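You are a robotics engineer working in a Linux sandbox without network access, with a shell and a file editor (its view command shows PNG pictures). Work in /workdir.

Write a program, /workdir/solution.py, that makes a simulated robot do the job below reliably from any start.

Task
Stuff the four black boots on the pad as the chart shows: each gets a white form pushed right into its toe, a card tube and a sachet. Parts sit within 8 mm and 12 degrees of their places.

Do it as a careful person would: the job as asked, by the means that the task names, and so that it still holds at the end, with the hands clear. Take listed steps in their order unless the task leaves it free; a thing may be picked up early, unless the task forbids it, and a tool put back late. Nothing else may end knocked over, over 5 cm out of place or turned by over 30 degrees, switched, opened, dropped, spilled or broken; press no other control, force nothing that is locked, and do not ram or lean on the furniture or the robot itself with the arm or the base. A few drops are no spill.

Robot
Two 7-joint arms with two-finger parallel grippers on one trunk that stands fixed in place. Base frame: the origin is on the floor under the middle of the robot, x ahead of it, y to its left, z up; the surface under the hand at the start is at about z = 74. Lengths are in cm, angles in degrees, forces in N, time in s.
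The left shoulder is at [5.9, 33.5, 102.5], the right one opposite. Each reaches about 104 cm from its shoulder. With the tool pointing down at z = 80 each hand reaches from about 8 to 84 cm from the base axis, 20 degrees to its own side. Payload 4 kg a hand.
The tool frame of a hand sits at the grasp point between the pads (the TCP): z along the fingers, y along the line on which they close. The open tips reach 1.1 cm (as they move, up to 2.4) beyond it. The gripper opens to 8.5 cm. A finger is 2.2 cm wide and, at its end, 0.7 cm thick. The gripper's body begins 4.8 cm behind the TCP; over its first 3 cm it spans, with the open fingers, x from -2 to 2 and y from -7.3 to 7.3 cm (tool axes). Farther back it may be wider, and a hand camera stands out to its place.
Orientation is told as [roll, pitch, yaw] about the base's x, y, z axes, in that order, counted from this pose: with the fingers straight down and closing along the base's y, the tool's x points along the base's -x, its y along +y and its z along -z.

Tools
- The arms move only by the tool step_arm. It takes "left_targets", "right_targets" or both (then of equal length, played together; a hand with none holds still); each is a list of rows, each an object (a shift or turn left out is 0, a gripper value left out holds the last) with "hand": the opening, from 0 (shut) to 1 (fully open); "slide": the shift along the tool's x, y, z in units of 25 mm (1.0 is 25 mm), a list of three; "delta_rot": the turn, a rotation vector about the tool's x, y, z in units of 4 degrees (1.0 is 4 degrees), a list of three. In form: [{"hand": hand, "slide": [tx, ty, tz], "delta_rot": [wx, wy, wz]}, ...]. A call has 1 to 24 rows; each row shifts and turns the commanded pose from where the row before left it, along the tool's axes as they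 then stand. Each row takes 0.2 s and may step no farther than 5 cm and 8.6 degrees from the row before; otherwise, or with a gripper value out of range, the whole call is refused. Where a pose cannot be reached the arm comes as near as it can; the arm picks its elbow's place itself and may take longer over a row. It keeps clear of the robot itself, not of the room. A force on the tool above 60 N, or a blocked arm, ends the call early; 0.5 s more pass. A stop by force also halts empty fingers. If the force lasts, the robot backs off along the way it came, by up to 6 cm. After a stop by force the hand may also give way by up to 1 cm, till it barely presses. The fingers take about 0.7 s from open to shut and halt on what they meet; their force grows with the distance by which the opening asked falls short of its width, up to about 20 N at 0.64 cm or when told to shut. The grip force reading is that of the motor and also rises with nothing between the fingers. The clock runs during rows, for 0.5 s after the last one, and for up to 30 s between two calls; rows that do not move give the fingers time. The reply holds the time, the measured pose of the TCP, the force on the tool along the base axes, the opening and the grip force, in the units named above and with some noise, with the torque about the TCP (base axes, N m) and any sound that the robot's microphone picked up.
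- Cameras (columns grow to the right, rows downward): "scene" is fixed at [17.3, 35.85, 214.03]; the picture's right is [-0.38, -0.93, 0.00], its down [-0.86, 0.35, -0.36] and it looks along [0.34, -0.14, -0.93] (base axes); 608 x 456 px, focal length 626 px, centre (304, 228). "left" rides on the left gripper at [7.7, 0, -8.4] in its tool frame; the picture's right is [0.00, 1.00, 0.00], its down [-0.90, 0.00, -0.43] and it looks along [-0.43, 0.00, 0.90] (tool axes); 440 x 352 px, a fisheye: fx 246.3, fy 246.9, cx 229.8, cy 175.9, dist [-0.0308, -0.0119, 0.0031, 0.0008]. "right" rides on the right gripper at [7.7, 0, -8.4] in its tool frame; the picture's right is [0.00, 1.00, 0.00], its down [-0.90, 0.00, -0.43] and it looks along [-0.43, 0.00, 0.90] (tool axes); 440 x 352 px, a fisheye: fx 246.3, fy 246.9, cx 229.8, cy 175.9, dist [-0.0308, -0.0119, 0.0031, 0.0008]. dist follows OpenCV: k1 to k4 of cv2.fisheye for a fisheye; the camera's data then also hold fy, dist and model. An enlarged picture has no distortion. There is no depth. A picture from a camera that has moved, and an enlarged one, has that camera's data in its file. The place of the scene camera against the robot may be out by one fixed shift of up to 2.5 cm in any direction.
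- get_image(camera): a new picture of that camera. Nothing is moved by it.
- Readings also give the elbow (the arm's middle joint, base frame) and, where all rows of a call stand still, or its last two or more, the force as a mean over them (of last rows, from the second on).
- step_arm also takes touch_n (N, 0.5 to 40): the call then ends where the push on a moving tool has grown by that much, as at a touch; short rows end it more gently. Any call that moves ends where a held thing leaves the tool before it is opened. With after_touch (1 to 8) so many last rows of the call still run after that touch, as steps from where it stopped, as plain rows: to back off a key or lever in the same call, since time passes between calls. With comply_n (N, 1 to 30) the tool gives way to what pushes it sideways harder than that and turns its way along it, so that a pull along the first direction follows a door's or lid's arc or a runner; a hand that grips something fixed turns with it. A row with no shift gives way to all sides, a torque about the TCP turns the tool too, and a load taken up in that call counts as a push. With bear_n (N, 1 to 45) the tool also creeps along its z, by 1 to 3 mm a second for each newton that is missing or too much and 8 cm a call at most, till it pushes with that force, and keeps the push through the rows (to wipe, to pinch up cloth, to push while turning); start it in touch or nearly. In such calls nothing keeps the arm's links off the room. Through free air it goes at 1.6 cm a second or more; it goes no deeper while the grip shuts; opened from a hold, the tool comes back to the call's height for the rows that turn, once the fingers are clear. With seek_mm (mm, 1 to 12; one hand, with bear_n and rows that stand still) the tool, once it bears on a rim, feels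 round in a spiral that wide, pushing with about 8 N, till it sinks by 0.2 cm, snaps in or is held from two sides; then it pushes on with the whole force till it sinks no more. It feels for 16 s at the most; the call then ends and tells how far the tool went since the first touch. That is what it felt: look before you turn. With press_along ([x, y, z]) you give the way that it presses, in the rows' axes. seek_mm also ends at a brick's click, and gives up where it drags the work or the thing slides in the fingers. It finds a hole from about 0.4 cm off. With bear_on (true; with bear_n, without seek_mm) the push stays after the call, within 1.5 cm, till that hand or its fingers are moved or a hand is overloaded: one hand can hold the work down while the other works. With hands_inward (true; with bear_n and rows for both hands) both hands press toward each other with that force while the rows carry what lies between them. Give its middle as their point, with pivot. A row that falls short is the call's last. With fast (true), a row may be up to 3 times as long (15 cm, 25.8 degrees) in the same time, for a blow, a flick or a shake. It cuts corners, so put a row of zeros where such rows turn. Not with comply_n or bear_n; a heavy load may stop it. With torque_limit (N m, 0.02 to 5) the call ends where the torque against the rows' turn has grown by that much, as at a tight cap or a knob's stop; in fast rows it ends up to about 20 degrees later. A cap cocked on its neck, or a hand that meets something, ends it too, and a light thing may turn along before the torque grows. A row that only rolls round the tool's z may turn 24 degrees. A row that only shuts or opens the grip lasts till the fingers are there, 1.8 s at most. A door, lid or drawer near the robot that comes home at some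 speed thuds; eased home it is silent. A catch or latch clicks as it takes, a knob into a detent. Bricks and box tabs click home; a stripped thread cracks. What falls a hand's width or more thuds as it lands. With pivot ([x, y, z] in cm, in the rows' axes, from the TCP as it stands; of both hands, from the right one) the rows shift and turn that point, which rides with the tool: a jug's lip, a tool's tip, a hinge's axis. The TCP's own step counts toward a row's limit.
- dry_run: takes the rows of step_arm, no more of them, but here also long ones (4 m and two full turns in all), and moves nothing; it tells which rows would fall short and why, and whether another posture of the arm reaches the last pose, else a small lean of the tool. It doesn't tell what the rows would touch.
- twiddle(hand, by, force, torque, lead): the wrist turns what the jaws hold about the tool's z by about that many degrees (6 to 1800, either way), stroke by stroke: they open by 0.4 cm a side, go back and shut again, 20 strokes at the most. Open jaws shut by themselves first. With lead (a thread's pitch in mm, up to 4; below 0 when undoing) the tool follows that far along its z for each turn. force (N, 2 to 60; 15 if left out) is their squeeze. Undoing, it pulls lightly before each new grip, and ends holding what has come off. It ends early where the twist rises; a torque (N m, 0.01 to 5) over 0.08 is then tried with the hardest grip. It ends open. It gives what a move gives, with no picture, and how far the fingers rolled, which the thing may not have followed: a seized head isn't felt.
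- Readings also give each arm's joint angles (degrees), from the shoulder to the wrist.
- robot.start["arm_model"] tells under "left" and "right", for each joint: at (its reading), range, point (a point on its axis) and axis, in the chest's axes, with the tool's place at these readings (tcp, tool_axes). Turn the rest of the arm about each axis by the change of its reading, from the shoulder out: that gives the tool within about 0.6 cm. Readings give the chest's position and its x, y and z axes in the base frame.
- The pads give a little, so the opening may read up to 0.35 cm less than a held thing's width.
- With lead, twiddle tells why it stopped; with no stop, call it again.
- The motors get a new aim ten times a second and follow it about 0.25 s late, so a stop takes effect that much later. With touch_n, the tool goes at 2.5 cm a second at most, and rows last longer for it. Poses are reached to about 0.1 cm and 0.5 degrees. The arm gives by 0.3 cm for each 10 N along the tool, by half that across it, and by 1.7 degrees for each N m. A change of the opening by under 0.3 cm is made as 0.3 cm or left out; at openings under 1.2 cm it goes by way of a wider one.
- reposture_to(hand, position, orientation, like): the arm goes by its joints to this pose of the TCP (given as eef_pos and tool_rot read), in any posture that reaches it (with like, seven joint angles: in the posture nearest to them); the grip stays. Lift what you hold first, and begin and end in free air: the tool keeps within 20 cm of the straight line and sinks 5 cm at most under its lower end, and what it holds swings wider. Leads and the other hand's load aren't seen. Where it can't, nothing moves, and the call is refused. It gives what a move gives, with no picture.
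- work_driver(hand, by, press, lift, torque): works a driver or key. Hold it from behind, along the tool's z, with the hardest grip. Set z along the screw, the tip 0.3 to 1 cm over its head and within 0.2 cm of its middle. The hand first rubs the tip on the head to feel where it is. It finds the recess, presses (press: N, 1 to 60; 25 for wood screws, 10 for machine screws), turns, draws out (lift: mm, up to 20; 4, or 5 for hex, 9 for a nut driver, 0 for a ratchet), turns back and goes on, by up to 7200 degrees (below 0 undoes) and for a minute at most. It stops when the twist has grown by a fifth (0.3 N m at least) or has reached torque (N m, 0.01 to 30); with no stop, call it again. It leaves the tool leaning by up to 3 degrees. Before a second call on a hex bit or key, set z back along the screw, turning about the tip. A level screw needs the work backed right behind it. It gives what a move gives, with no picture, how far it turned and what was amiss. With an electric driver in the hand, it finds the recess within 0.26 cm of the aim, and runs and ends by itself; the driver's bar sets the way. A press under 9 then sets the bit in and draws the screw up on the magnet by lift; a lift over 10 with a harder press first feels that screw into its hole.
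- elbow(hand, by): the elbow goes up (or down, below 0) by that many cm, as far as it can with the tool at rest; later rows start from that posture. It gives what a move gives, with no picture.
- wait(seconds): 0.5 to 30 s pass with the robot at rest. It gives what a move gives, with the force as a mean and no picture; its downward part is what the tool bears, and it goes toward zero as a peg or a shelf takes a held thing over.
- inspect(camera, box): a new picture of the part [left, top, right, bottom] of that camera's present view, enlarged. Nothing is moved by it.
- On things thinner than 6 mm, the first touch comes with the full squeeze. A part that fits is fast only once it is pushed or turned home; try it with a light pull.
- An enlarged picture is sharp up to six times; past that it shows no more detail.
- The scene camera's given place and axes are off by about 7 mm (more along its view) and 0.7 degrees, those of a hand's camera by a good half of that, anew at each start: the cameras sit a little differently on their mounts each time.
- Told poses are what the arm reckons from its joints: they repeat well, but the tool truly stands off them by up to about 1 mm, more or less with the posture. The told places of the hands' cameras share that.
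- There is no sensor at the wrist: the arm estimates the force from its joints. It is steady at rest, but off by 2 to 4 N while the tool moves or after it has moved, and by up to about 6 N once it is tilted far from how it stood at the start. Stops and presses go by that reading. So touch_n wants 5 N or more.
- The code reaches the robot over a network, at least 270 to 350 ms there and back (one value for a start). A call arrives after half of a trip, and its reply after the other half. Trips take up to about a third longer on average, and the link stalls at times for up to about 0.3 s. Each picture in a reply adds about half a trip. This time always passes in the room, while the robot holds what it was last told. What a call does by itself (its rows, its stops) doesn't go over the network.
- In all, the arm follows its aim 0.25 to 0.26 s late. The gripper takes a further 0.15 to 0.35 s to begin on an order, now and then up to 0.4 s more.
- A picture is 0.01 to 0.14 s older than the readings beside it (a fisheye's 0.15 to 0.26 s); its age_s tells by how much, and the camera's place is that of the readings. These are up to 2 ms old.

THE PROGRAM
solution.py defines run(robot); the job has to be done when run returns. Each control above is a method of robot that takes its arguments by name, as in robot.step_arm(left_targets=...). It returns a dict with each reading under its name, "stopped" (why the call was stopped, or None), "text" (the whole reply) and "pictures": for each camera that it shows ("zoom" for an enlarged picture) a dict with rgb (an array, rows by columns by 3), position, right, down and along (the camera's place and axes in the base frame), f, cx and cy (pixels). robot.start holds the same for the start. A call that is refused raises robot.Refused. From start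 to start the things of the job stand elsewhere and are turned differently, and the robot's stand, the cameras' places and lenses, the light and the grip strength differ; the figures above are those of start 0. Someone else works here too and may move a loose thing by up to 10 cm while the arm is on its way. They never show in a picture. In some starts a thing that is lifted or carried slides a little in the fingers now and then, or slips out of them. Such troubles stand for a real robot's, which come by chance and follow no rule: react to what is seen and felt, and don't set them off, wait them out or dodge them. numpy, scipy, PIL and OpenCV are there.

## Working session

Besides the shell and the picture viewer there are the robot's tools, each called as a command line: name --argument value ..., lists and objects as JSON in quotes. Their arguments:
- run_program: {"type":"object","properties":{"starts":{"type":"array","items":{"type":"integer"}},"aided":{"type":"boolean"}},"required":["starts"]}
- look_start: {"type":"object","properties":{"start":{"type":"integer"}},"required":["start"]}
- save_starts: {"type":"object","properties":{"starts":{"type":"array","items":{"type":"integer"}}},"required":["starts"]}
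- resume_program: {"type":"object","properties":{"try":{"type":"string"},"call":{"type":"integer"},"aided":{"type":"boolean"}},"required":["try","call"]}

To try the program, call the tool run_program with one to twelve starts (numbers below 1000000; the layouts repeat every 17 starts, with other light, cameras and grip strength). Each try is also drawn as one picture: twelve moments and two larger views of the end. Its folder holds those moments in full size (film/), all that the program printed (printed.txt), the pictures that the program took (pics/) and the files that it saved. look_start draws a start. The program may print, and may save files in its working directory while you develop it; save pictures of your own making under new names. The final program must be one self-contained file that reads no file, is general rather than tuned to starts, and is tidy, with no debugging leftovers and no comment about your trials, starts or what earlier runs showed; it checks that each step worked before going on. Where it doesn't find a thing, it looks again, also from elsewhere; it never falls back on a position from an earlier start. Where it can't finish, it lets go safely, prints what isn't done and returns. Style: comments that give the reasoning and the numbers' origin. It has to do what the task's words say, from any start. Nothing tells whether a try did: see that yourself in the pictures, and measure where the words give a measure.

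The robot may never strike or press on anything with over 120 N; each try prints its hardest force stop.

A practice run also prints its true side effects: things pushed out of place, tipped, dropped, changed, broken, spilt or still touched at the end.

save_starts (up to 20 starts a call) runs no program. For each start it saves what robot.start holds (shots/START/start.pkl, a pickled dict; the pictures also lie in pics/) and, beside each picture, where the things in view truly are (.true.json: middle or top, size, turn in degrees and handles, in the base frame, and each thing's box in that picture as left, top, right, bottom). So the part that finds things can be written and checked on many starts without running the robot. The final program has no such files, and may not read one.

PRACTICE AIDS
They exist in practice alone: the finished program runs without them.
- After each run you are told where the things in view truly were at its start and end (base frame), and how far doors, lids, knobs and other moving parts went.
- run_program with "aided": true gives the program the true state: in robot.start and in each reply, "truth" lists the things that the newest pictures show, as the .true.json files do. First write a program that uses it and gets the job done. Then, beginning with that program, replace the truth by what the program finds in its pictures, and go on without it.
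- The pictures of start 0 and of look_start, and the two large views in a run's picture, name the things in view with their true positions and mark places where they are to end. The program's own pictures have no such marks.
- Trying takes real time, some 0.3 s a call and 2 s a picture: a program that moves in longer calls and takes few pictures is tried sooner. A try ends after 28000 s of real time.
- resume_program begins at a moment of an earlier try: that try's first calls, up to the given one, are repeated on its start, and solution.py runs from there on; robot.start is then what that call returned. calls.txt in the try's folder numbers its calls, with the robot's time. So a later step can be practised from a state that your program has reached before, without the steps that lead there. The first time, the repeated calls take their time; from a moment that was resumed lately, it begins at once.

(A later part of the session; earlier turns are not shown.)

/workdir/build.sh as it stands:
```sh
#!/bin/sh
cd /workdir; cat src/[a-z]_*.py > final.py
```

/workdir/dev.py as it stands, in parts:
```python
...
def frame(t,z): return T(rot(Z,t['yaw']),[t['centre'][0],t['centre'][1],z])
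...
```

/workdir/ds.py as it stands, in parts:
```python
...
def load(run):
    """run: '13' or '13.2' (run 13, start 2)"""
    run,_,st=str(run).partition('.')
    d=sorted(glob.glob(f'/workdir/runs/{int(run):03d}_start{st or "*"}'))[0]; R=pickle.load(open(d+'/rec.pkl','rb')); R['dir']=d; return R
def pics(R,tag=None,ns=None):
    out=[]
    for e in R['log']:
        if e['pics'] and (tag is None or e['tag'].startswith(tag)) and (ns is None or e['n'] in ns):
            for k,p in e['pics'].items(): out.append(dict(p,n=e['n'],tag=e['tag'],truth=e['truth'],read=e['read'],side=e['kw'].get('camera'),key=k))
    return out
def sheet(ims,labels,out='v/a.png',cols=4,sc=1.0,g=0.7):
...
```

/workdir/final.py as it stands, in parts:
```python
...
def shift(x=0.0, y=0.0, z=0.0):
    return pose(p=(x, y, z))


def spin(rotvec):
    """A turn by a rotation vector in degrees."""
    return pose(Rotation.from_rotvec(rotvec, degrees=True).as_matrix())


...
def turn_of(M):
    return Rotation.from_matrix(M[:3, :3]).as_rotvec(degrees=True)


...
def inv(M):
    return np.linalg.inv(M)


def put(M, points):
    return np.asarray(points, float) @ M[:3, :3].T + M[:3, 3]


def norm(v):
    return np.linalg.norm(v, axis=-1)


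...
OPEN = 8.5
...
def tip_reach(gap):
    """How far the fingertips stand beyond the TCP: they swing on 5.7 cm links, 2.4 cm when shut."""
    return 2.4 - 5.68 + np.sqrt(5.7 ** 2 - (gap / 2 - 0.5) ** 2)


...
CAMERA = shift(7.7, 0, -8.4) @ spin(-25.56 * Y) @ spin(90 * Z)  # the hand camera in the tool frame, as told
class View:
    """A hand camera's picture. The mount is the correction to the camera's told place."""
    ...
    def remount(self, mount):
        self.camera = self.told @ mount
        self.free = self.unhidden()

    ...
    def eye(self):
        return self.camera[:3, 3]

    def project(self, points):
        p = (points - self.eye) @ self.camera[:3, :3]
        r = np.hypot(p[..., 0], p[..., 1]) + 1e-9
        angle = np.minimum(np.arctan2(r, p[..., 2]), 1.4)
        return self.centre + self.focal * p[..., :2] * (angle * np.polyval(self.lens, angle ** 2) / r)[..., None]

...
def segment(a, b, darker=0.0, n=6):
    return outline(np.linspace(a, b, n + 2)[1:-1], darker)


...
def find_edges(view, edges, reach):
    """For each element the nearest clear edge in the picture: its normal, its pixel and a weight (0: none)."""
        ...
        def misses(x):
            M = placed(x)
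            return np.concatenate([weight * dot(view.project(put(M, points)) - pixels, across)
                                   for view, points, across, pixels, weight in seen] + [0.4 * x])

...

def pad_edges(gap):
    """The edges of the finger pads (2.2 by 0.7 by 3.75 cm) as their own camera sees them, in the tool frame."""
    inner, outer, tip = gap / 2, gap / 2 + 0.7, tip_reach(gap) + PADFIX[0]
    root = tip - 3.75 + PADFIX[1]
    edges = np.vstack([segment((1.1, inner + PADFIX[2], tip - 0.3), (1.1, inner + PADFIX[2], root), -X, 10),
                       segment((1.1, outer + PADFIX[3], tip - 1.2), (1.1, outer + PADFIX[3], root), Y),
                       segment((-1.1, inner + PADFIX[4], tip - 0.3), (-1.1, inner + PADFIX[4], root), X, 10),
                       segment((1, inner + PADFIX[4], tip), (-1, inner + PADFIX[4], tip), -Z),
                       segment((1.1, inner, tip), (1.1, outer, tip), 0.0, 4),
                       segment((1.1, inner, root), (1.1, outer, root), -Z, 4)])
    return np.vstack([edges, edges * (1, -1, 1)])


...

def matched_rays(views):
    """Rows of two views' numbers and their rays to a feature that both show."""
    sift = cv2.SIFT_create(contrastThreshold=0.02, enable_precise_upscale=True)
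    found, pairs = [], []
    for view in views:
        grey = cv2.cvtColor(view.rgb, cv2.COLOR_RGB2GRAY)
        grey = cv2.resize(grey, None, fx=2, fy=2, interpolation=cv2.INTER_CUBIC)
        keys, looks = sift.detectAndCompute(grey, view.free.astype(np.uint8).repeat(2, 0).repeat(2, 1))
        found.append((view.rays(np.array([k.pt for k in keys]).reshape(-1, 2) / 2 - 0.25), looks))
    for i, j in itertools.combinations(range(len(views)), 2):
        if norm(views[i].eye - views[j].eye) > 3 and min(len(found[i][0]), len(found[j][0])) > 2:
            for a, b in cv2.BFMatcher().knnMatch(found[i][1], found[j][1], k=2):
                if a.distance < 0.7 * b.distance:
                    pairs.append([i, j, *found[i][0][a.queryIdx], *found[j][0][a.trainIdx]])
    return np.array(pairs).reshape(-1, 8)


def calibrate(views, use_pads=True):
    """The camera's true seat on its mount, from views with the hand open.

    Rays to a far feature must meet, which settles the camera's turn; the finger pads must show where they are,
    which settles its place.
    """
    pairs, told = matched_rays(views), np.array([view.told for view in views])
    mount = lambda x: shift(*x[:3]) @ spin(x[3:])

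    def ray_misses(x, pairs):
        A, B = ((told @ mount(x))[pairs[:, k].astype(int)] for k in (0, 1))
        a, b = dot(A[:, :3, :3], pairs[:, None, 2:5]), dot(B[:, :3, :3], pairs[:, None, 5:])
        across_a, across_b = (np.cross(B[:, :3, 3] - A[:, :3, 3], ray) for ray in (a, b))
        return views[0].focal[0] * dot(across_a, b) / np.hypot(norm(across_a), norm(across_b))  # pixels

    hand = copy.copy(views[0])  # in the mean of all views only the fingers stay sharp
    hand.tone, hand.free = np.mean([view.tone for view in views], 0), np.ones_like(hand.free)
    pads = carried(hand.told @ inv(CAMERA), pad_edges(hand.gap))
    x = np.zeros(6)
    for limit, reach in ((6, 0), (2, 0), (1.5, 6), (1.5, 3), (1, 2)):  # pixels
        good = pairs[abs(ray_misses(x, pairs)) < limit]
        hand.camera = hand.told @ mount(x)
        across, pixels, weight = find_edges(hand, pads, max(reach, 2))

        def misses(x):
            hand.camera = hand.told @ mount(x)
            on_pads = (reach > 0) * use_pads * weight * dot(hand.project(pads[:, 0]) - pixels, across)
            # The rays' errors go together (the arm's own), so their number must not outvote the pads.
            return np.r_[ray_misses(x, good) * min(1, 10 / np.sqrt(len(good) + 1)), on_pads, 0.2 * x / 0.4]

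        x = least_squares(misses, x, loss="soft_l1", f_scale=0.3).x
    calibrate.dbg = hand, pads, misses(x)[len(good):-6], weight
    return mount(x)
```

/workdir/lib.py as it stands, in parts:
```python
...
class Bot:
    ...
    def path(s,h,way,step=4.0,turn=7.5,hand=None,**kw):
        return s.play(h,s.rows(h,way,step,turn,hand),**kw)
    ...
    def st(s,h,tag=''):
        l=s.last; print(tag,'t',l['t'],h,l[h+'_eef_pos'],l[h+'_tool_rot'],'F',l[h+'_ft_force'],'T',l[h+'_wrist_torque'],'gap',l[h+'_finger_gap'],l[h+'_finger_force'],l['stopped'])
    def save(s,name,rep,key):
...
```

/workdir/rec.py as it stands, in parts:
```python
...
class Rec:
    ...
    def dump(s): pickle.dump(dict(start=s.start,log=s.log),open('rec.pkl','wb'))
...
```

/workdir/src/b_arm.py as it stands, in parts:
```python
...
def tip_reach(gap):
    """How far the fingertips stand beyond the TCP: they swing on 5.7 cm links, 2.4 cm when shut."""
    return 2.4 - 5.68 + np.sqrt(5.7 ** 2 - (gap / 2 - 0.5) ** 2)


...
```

```bash
cd /workdir && cat > vis.py <<'EOF'
from final import *
import ds,pickle,os
np.set_printoptions(suppress=True,precision=2,linewidth=170)
RUNS=['12','13.1','13.2','13.3','13.4','14.19','14.5','14.6','14.7','14.8','14.9']
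def mk(p,mount=np.eye(4)):
    v=View(p,p['read'][p['side']+'_finger_gap'],mount); v.p=p; return v
def six(M): return np.r_[M[:3,3],turn_of(M)]
def mounts(R,fresh=False):
    f=R['dir']+'/mounts.pkl'
    if os.path.exists(f) and not fresh: return pickle.load(open(f,'rb'))
    out={}
    for side in ('left','right'):
        V=[mk(p) for p in ds.pics(R,'survey'+side)]; out[side]=calibrate(V)
    pickle.dump(out,open(f,'wb')); return out
def views(run,*tags):
    R=ds.load(run); m=mounts(R); return [mk(p,m[p['side']]) for t in tags for p in ds.pics(R,t) if p['side']!='scene']
def truth(p,name,near=None):
    c=[t for t in p['truth'] if name in t['name']]
    return c if near is None else min(c,key=lambda t:norm(np.subtract(t['centre'][:len(near)],near)))
def draw(v,pts=(),sc=2,g=0.7,col=((255,0,0),(0,255,0),(0,128,255),(255,255,0)),box=None,rgb=None):
    im=(255*((v.rgb if rgb is None else rgb)/255.)**g).astype(np.uint8); o=np.zeros(2)
    if box is not None:
        x0,y0,x1,y1=[int(a) for a in box]; x0=max(x0,0);y0=max(y0,0); im=im[y0:y1,x0:x1]; o=np.array([x0,y0])
    im=cv2.resize(im,None,fx=sc,fy=sc,interpolation=cv2.INTER_CUBIC)
    for P,c in zip(pts,col):
        if len(P)==0: continue
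        for q in (v.project(P) if P.shape[-1]==3 else P).reshape(-1,2): cv2.circle(im,tuple(((q-o+.5)*sc*4-2).round().astype(int).tolist()),4,c,-1,cv2.LINE_AA,2)
    return im
def around(v,P,size):
    c=v.project(np.asarray(P,float)); x0=int(np.clip(c[0]-size/2,0,440-size)); y0=int(np.clip(c[1]-size/2,0,352-size)); return x0,y0,x0+size,y0+size
EOF
cat > t.py <<'EOF'
from vis import *
import time
out={}; ims=[]
for run in RUNS:
    R=ds.load(run)
    for side in ('left','right'):
        V=[mk(p) for p in ds.pics(R,'survey'+side)]; t=time.time(); m=calibrate(V,False); out[run,side]=m
        print(run,side,six(m),V[0].gap,len(matched_rays(V)) if side=='x' else '',round(time.time()-t,1))
        if run in('13.1','14.6'):
            mean=np.mean([v.rgb for v in V],0); V[0].remount(m); ims.append(draw(V[0],[put(V[0].told@inv(CAMERA),pad_edges(V[0].gap)[:,0])],sc=3.5,g=0.5,box=(0,195,440,352),rgb=mean))
pickle.dump(out,open('sift.pkl','wb')); A=np.array([six(m) for m in out.values()]); print(A.mean(0),A.std(0))
ds.sheet(ims[:3],['']*3,cols=1,g=1)
EOF
python t.py
```

```text
12 left [ 0.18 -0.14  0.06 -0.42  0.31  0.22] 8.52  2.4
12 right [-0.41  0.21  0.73 -0.34  0.03  0.02] 8.52  2.8
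13.1 left [-0.12  0.01 -0.4  -0.32  0.32  0.32] 8.53  1.9
13.1 right [-0.01  0.39  0.82  0.05 -0.06 -0.02] 8.53  2.0
13.2 left [ 0.32  0.06 -0.28 -0.27 -0.28  0.08] 8.52  2.0
13.2 right [ 0.06  0.1   0.34  0.12 -0.37  0.19] 8.52  2.3
13.3 left [-0.04  0.32 -0.74  0.23 -0.09 -0.1 ] 8.53  2.4
13.3 right [-0.16  0.05 -0.66 -0.34 -0.   -0.2 ] 8.53  1.4
13.4 left [-0.22 -0.17  0.05 -0.11  0.16  0.13] 8.51  2.4
13.4 right [ 0.23  0.06 -0.13 -0.24  0.27 -0.04] 8.51  2.2
14.19 left [-0.13  0.1  -0.07 -0.07 -0.11  0.23] 8.52  1.7
14.19 right [ 0.19  0.05  0.79  0.13 -0.18 -0.51] 8.52  2.1
14.5 left [ 0.33 -0.5   0.55 -0.19  0.26  0.19] 8.52  1.6
14.5 right [-0.25 -0.14  0.39 -0.22 -0.21 -0.36] 8.52  1.4
14.6 left [ 0.11  0.05  0.52 -0.1   0.13  0.39] 8.52  1.6
14.6 right [ 0.25  0.25 -0.22 -0.15 -0.07  0.74] 8.52  1.6
14.7 left [ 0.12 -0.06  0.46 -0.71  0.25 -0.4 ] 8.51  1.8
14.7 right [ 0.24 -0.06  0.34 -0.24  0.25 -0.18] 8.51  1.7
14.8 left [ 0.03  0.16  0.29  0.04 -0.29 -0.24] 8.53  2.2
14.8 right [ 0.41  0.14  0.64 -0.26  0.34  0.22] 8.53  1.5
14.9 left [-0.19  0.14 -0.42  0.17 -0.03 -0.2 ] 8.5  1.9
14.9 right [ 0.12 -0.21  0.01 -0.17  0.2   0.29] 8.5  1.7
[ 0.05  0.04  0.14 -0.15  0.04  0.03] [0.21 0.19 0.45 0.22 0.22 0.29]
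```

View /workdir/v/a.png

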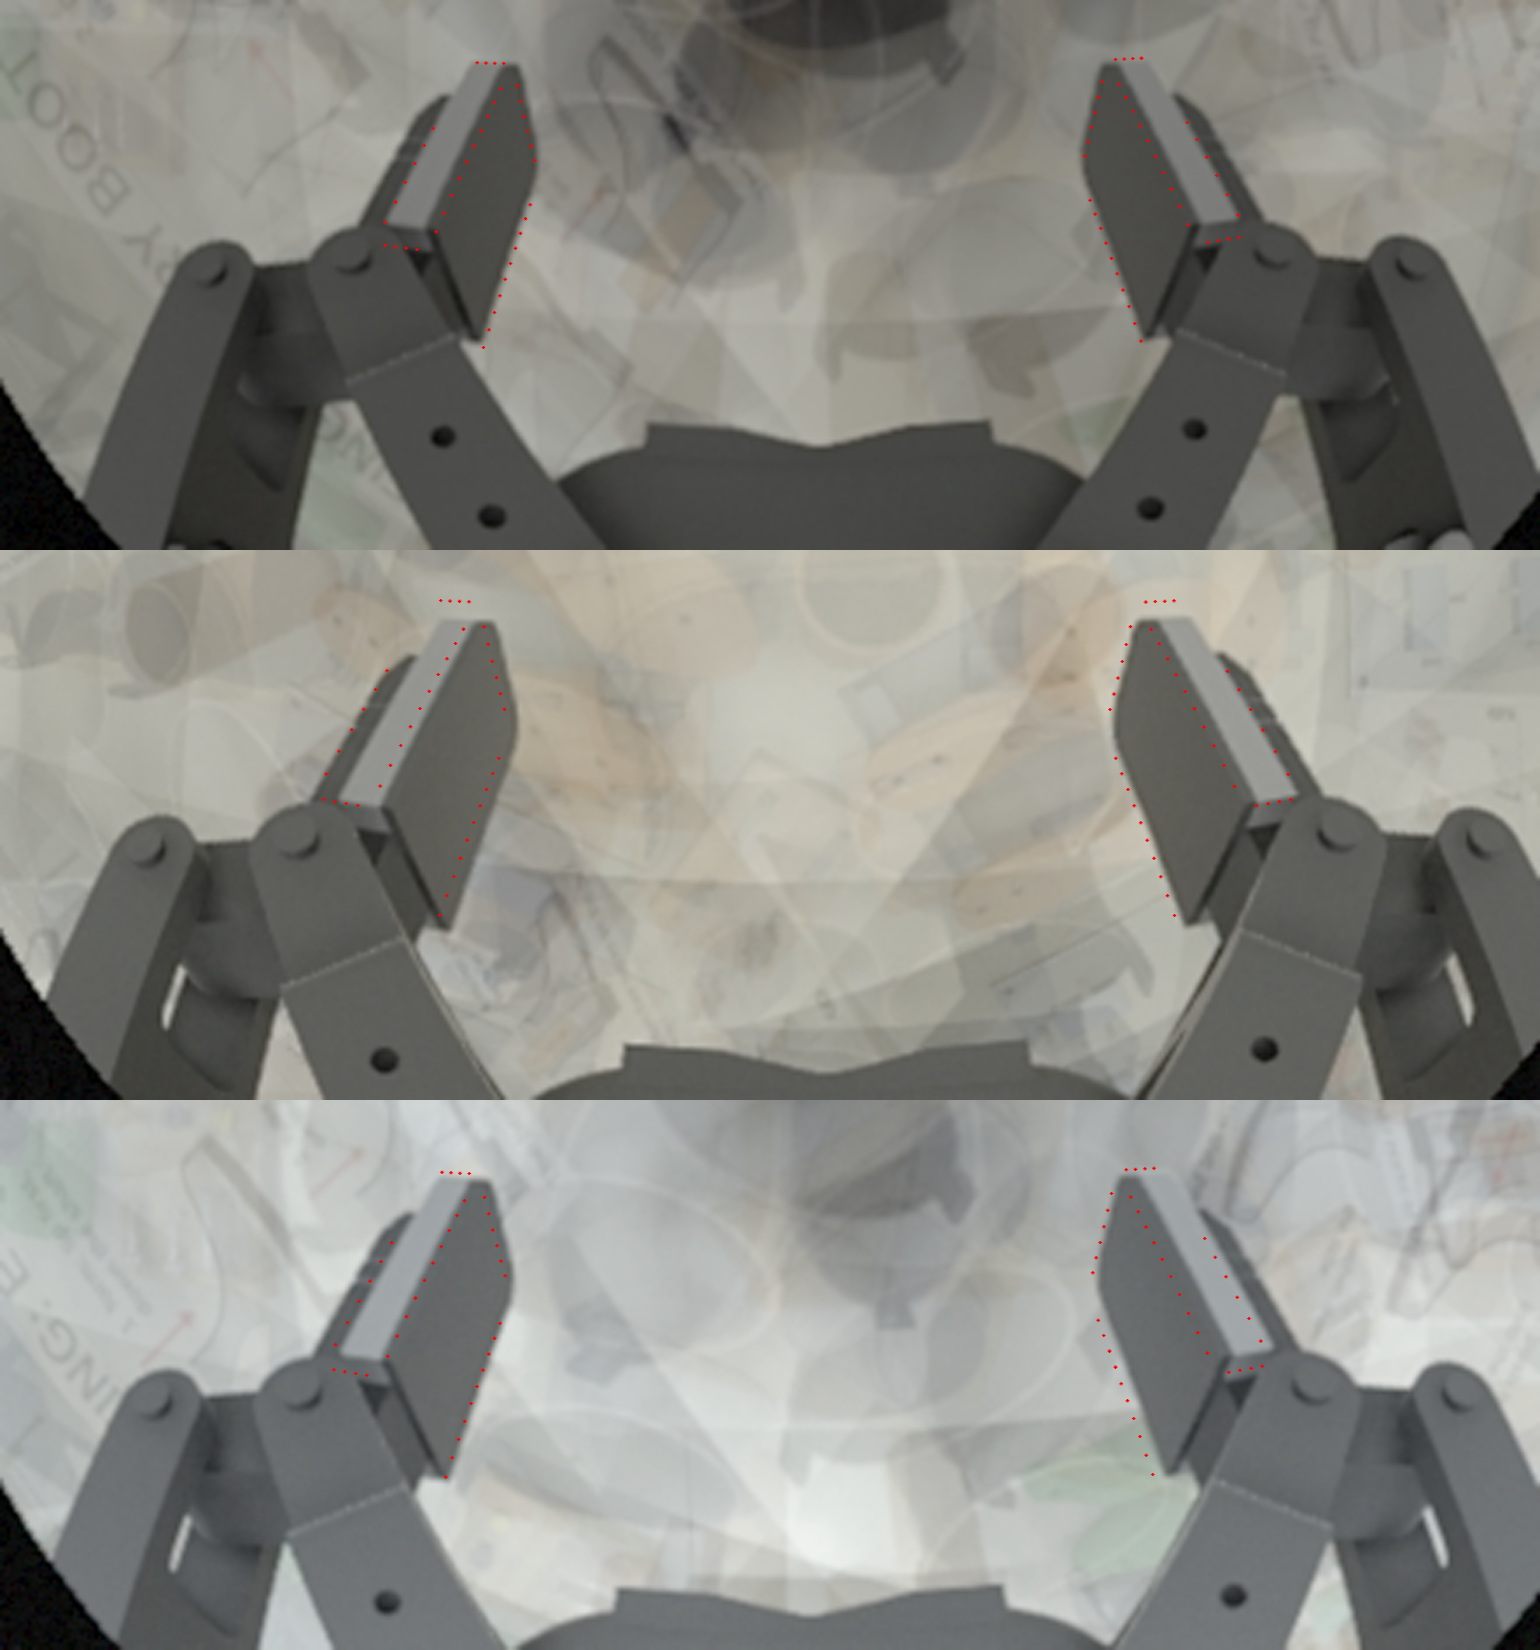

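```bash
cd /workdir && cat > t.py <<'EOF'
from vis import *
sift=pickle.load(open('sift.pkl','rb'))
H=[]
for run in RUNS:
    R=ds.load(run)
    for side in ('left','right'):
        V=[mk(p) for p in ds.pics(R,'survey'+side)]
        h=copy.copy(V[0]); h.tone=np.mean([v.tone for v in V],0); h.free=np.ones_like(h.free); h.told=CAMERA; h.m0=six(sift[run,side]); h.name=run+side; H.append(h)
def edges(q):
    g=4.26; e1,e2,root,tip,hy,hz,e3,hr=q
    ring=np.array([(0,cos(a),sin(a)) for a in range(0,361,45)])
    E=[segment((1.1,g+e1,tip-0.3),(1.1,g+e1,root),-Y,8),segment((1.1,g+e2,tip-1.4),(1.1,g+e2,root),Y),segment((-1.1,g+e3,tip-0.3),(-1.1,g+e3,root),X,8),segment((1,g+e3,tip),(-1,g+e3,tip),-Z),segment((1.1,g+e1,root),(1.1,g+e2,root),-Z,4)]
    ids=np.concatenate([[i]*len(e) for i,e in enumerate(E)]); E=np.vstack(E)
    return np.vstack([E,E*(1,-1,1)]),np.r_[ids,ids]
# holes: darkest blob
def holes(h):
    grey=h.tone.mean(-1); d=gaussian_filter(grey,6)-gaussian_filter(grey,1.5); out=[]
    for s in (-1,1):
        c=h.project(np.array([1.95,s*3.6,-4.6])).round().astype(int); w=d[c[1]-14:c[1]+15,c[0]-14:c[0]+15]
        yy,xx=np.mgrid[-14:15,-14:15]; j=np.unravel_index((w*np.exp(-(xx**2+yy**2)/400)).argmax(),w.shape); k=np.maximum(w-0.4*w[j],0)*((xx-xx[j])**2+(yy-yy[j])**2<30)
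        out.append(c+[(k*xx).sum()/k.sum(),(k*yy).sum()/k.sum()])
    return np.array(out)
mount=lambda x:shift(*x[:3])@spin(x[3:])
q=np.array([0.12,0.72,-2.55,1.05,3.6,-4.6,0,0]); M=np.array([h.m0 for h in H])
for h in H: h.camera=CAMERA@mount(h.m0); h.holes=holes(h)
print(np.array([h.holes.ravel() for h in H])[:6])
for reach in (7,5,3,2,2):
    E,ids=edges(q); F=[]
    for h,m in zip(H,M): h.camera=CAMERA@mount(m); F.append(find_edges(h,E,reach))
    def res(x,parts=False):
        q=x[:8]; E,_=edges(q); out=[]; P=[]
        for h,m,(ac,px,w) in zip(H,x[8:].reshape(-1,6),F):
            h.camera=CAMERA@mount(m); a=w*dot(h.project(E[:,0])-px,ac); b=(h.project(np.array([(1.95,-q[4],q[5]),(1.95,q[4],q[5])]))-h.holes).ravel()
            out+=[a,b,0.15*(m-h.m0)/[.15,.15,.2,.1,.1,.1]]; P.append((a/(w+1e-6),b))
        if parts: return P
        return np.concatenate(out+[[q[7]]])
    x=least_squares(res,np.r_[q,M.ravel()],loss='soft_l1',f_scale=0.3,max_nfev=8).x; q,M=x[:8],x[8:].reshape(-1,6); P=res(x,True)
    A=np.array([p[0] for p in P]); print(reach,q.round(3),'mean',M.mean(0),'sd',M.std(0),'vs sift',(M-[h.m0 for h in H]).std(0),[round(float(np.sqrt((A[:,ids==i]**2).mean())),2) for i in range(5)],np.std([p[1] for p in P],0))
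print(A.mean(0)); print(np.mean([f[2] for f in F],0))
EOF
time python t.py
```

```text
[[115.38 305.51 332.85 292.48]
 [115.27 288.01 362.45 297.75]
 [129.26 283.59 335.75 284.41]
 [ 85.8  283.12 353.26 294.7 ]
 [112.25 274.24 329.05 287.62]
 [115.8  297.28 343.39 298.83]]
7 [ 0.14  0.68 -2.6   1.16  3.22 -4.43  0.03 -0.  ] mean [ 0.01  0.04  0.13 -0.16  0.03  0.04] sd [0.24 0.17 0.45 0.22 0.22 0.28] vs sift [0.07 0.06 0.05 0.01 0.01 0.01] [0.18, 0.12, 0.2, 0.49, 1.19] [7.67 8.36 3.79 4.41]
5 [ 0.15  0.68 -2.6   1.16  3.21 -4.44  0.03 -0.  ] mean [ 0.01  0.04  0.13 -0.16  0.02  0.04] sd [0.24 0.17 0.45 0.22 0.22 0.27] vs sift [0.07 0.07 0.09 0.02 0.02 0.04] [0.17, 0.1, 0.19, 0.21, 0.34] [7.7  8.55 3.55 5.06]
3 [ 0.1   0.64 -2.63  1.12  3.18 -4.45  0.   -0.  ] mean [ 0.02  0.08  0.18 -0.16 -0.05  0.05] sd [0.21 0.16 0.44 0.26 0.35 0.24] vs sift [0.04 0.08 0.09 0.21 0.23 0.22] [0.2, 0.12, 0.2, 0.16, 0.17] [7.43 8.46 3.1  5.04]
2 [ 0.11  0.64 -2.62  1.12  3.19 -4.45  0.01  0.  ] mean [ 0.02  0.07  0.17 -0.16 -0.05  0.06] sd [0.21 0.16 0.44 0.26 0.35 0.24] vs sift [0.04 0.08 0.09 0.21 0.22 0.21] [0.2, 0.12, 0.2, 0.16, 0.17] [7.43 8.47 3.11 5.04]
2 [ 0.11  0.64 -2.62  1.12  3.19 -4.45  0.01 -0.  ] mean [ 0.02  0.07  0.17 -0.16 -0.05  0.06] sd [0.21 0.16 0.44 0.26 0.35 0.24] vs sift [0.04 0.08 0.09 0.21 0.22 0.21] [0.2, 0.12, 0.2, 0.16, 0.17] [7.43 8.47 3.1  5.04]
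[ 0.06  0.05  0.01 -0.01 -0.07 -0.11 -0.12 -0.18 -0.02 -0.05 -0.02 -0.06 -0.08 -0.11  0.03  0.01  0.01 -0.01 -0.    0.03  0.05  0.02 -0.16  0.07  0.09  0.08  0.09 -0.04
 -0.05  0.08  0.04  0.07  0.01 -0.01 -0.02 -0.04 -0.05 -0.06 -0.07 -0.09 -0.   -0.   -0.05 -0.06 -0.1  -0.13  0.1   0.15  0.12  0.07  0.04  0.   -0.06 -0.07  0.13 -0.08
 -0.03 -0.    0.02  0.19  0.09  0.01  0.01  0.04]
[0.86 0.86 0.86 0.86 0.86 0.86 0.86 0.86 0.87 0.87 0.87 0.87 0.87 0.87 0.85 0.85 0.84 0.85 0.85 0.87 0.87 0.86 0.85 0.87 0.87 0.86 0.86 0.86 0.84 0.86 0.87 0.85 0.86
 0.86 0.86 0.86 0.86 0.86 0.86 0.86 0.87 0.87 0.87 0.87 0.87 0.87 0.87 0.85 0.86 0.86 0.86 0.87 0.87 0.88 0.86 0.87 0.87 0.87 0.87 0.87 0.86 0.87 0.87 0.85]
real	0m17.185s
user	0m17.236s
sys	0m0.356s
```

```bash
cd /workdir && sed -i 's/out+=\[a,b,0.15/out+=[a,0*b,0.15/; s/max_nfev=8/max_nfev=15/' t.py && python t.py | tail -8 | head -3 | cut -c1-260
python - <<'EOF'
s=open('/workdir/src/d_view.py').read()
a=s.index("def pad_edges(gap):"); b=s.index("def matched_rays")
s=s[:a]+'''def pad_edges():
    """The edges of the open hand's pads as its own camera sees them, in the tool frame."""
    face, tip = OPEN / 2, tip_reach(OPEN)
    inner, outer, root = face + 0.14, face + 0.67, tip - 3.7  # the light plate behind the dark rubber
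    edges = np.vstack([segment((1.1, inner, tip - 0.3), (1.1, inner, root), -Y, 8),
                       segment((1.1, outer, tip - 1.4), (1.1, outer, root), Y),
                       segment((1.1, inner, root), (1.1, outer, root), -Z, 4),
                       segment((-1.1, face, tip - 0.3), (-1.1, face, root), X, 8),
                       segment((1, face, tip), (-1, face, tip), -Z)])
    return np.vstack([edges, edges * (1, -1, 1)])


'''+s[b:]
s=s.replace("pad_edges(hand.gap)","pad_edges()").replace("def calibrate(views, use_pads=True):","def calibrate(views):").replace("(reach > 0) * use_pads * weight","(reach > 0) * weight").replace("    calibrate.dbg = hand, pads, misses(x)[len(good):-6], weight\n","")
s=s.replace("(1.5, 6), (1.5, 3), (1, 2)","(1.5, 7), (1.5, 4), (1, 2)")
open('/workdir/src/d_view.py','w').write(s)
EOF
./build.sh; python -c "
from final import *
print(tip_reach(8.5))"
```

```text
3 [  0.1    0.63  -2.63   1.11 251.83 233.27   0.     0.  ] mean [-0.01  0.08  0.18 -0.16  0.1  -0.02] sd [0.23 0.16 0.44 0.21 0.2  0.23] vs sift [0.08 0.09 0.09 0.1  0.05 0.14] [0.15, 0.07, 0.18, 0.14, 0.08] [13.6  12.27  7.6  10.22]
2 [    0.11     0.63    -2.63     1.11  -593.65 -1563.35     0.      -0.  ] mean [-0.01  0.08  0.18 -0.16  0.1  -0.02] sd [0.23 0.16 0.44 0.21 0.2  0.23] vs sift [0.08 0.09 0.09 0.1  0.05 0.14] [0.15, 0.07, 0.18, 0.14, 0.08] [14.15 12.4   8.68  9.9 ]
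2 [    0.11     0.64    -2.63     1.11 -6469.98 -3005.88     0.      -0.  ] mean [-0.01  0.08  0.18 -0.16  0.1  -0.02] sd [0.23 0.16 0.44 0.21 0.2  0.23] vs sift [0.08 0.09 0.09 0.1  0.05 0.14] [0.15, 0.07, 0.18, 0.14, 0.09] [14.   12.28  8.07 10.06]
1.0127264063762556
```

```bash
cd /workdir && python - <<'EOF'
s=open('/workdir/src/d_view.py').read()
s=s.replace("face, tip = OPEN / 2, tip_reach(OPEN)\n    inner, outer, root = face + 0.14, face + 0.67, tip - 3.7","face, tip = 4.26, tip_reach(OPEN)\n    inner, outer, root = face + 0.11, face + 0.635, tip - 3.74")
open('/workdir/src/d_view.py','w').write(s)
s=open('/workdir/src/b_arm.py').read()
s=s.replace("(gap / 2 - 0.5) ** 2","(gap / 2 - 0.61) ** 2")
open('/workdir/src/b_arm.py','w').write(s)
EOF
./build.sh; cat > t.py <<'EOF'
from vis import *
sift=pickle.load(open('sift.pkl','rb')); D=[]
for run in RUNS:
    m=mounts(ds.load(run),True)
    for side in m: D.append(six(m[side])-six(sift[run,side]))
print(np.mean(D,0),np.std(D,0),np.abs(D).max(0))
EOF
python t.py; python ds.py 13.1,13.3,14.5,14.7 rim:0,rim:3,form_in:0,form_in:1 4 0.9 0.6
```

```text
[-0.05  0.06  0.03  0.06  0.05 -0.01] [0.09 0.09 0.09 0.09 0.08 0.08] [0.22 0.17 0.3  0.18 0.17 0.26]
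```

View /workdir/v/a.png

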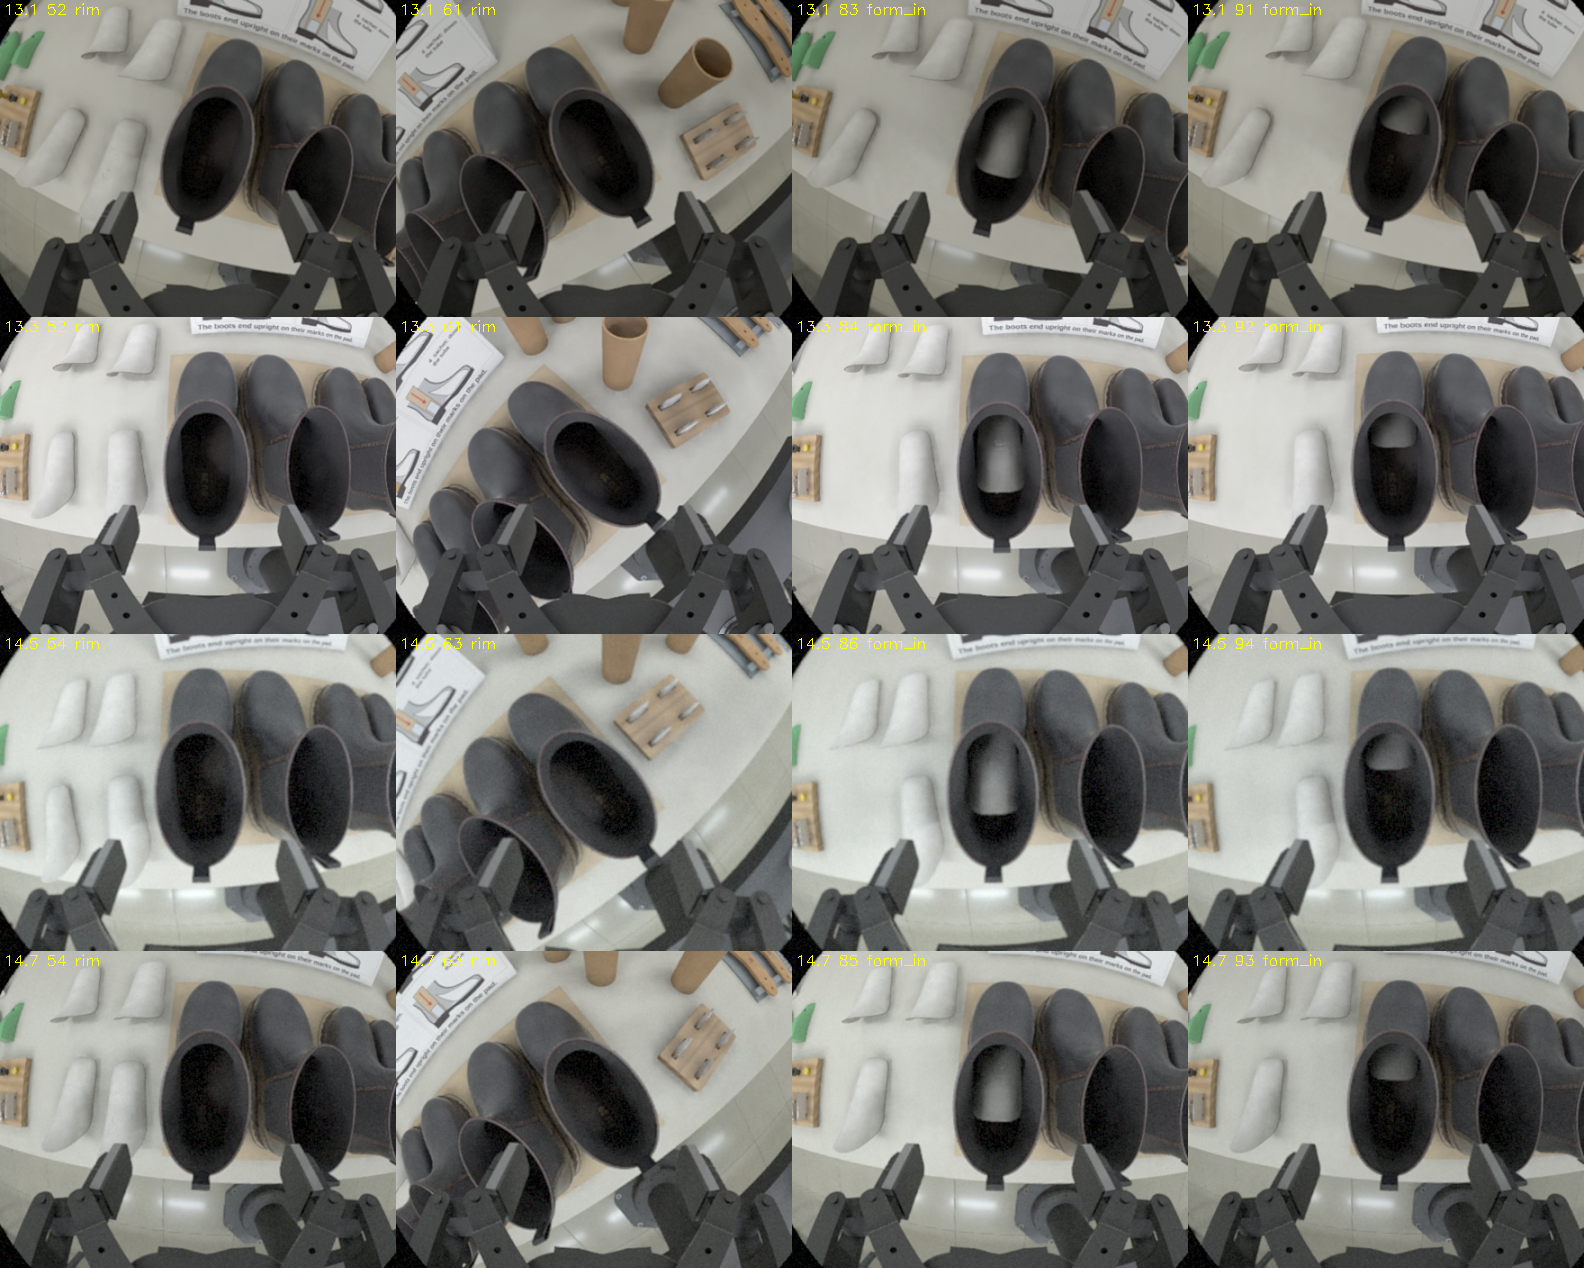

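```bash
cd /workdir && cat > t.py <<'EOF'
from vis import *
ims=[];lab=[]
for run in ['13.1','13.2','13.3','13.4','14.19','14.5','14.6','14.7','14.8','14.9']:
    v=views(run,'forms')[0]; L=np.log(gaussian_filter(v.rgb.astype(float),(1.2,1.2,0))+3)
    b=L[...,2]-L[...,0]; m=np.median(b[60:230,120:320]); g=L.mean(-1); gm=np.median(g[60:230,120:320])
    ims+=[np.dstack([np.clip(128+(g-gm)*400,0,255)]*3)[:260,50:400].astype(np.uint8),np.dstack([np.clip(128+(b-m)*1300,0,255)]*3)[:260,50:400].astype(np.uint8)]; lab+=[run+str(v.rgb[60:230,120:320].reshape(-1,3).mean(0).round()),'']
ds.sheet(ims,lab,cols=4,g=1,sc=1.1)
EOF
python t.py
```

```text
(no output)
```

View /workdir/v/a.png

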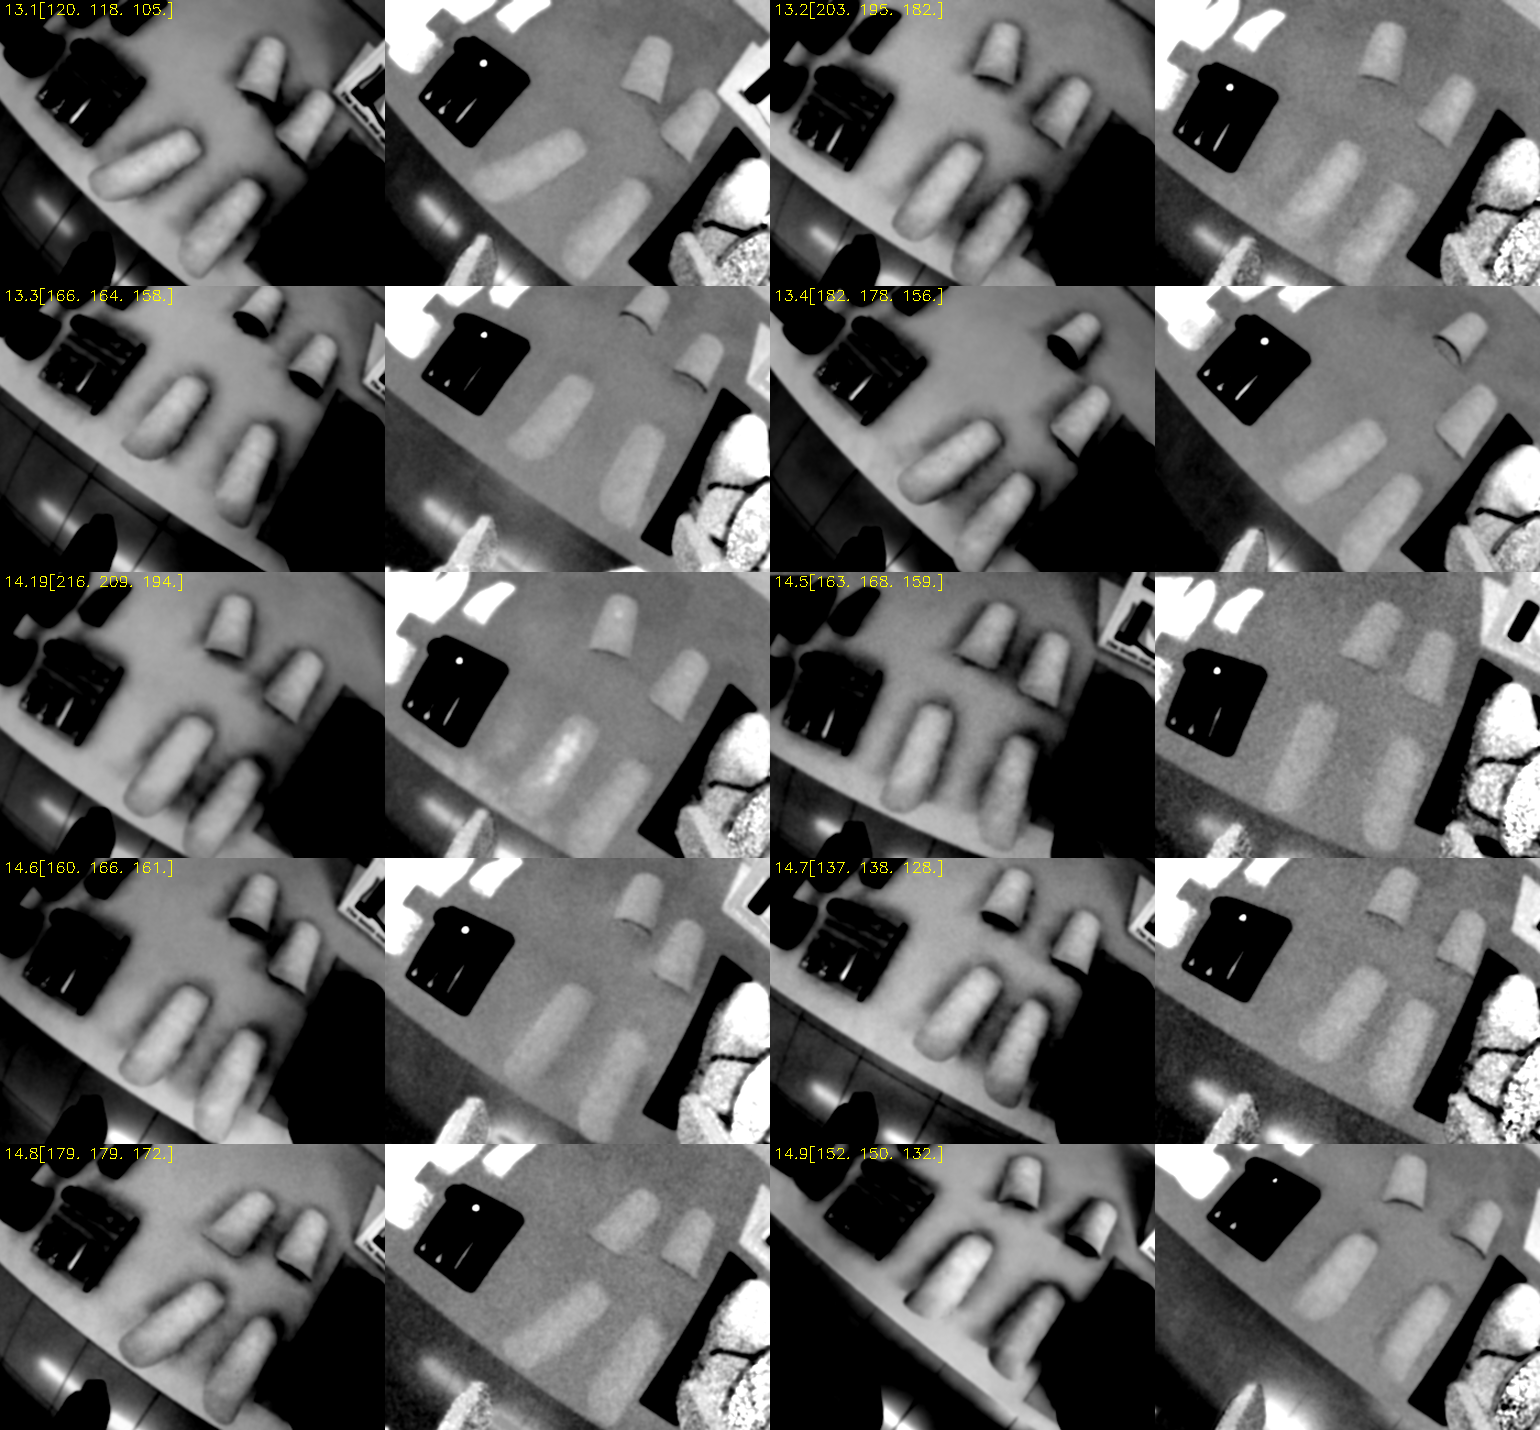

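```bash
cd /workdir && python ds.py 14.5 form_pre:0,form_near:0,form_lift:0,form_over:0,form_mouth:0,form_low:0,tube_pre:0,tube_lift:0,tube_over:0,tube_done:0,rack,sachet_pre:0,sachet_lift:0,sachet_over:0,sachet_done:0,tubes 4 0.9 0.8
```

```text
(no output)
```

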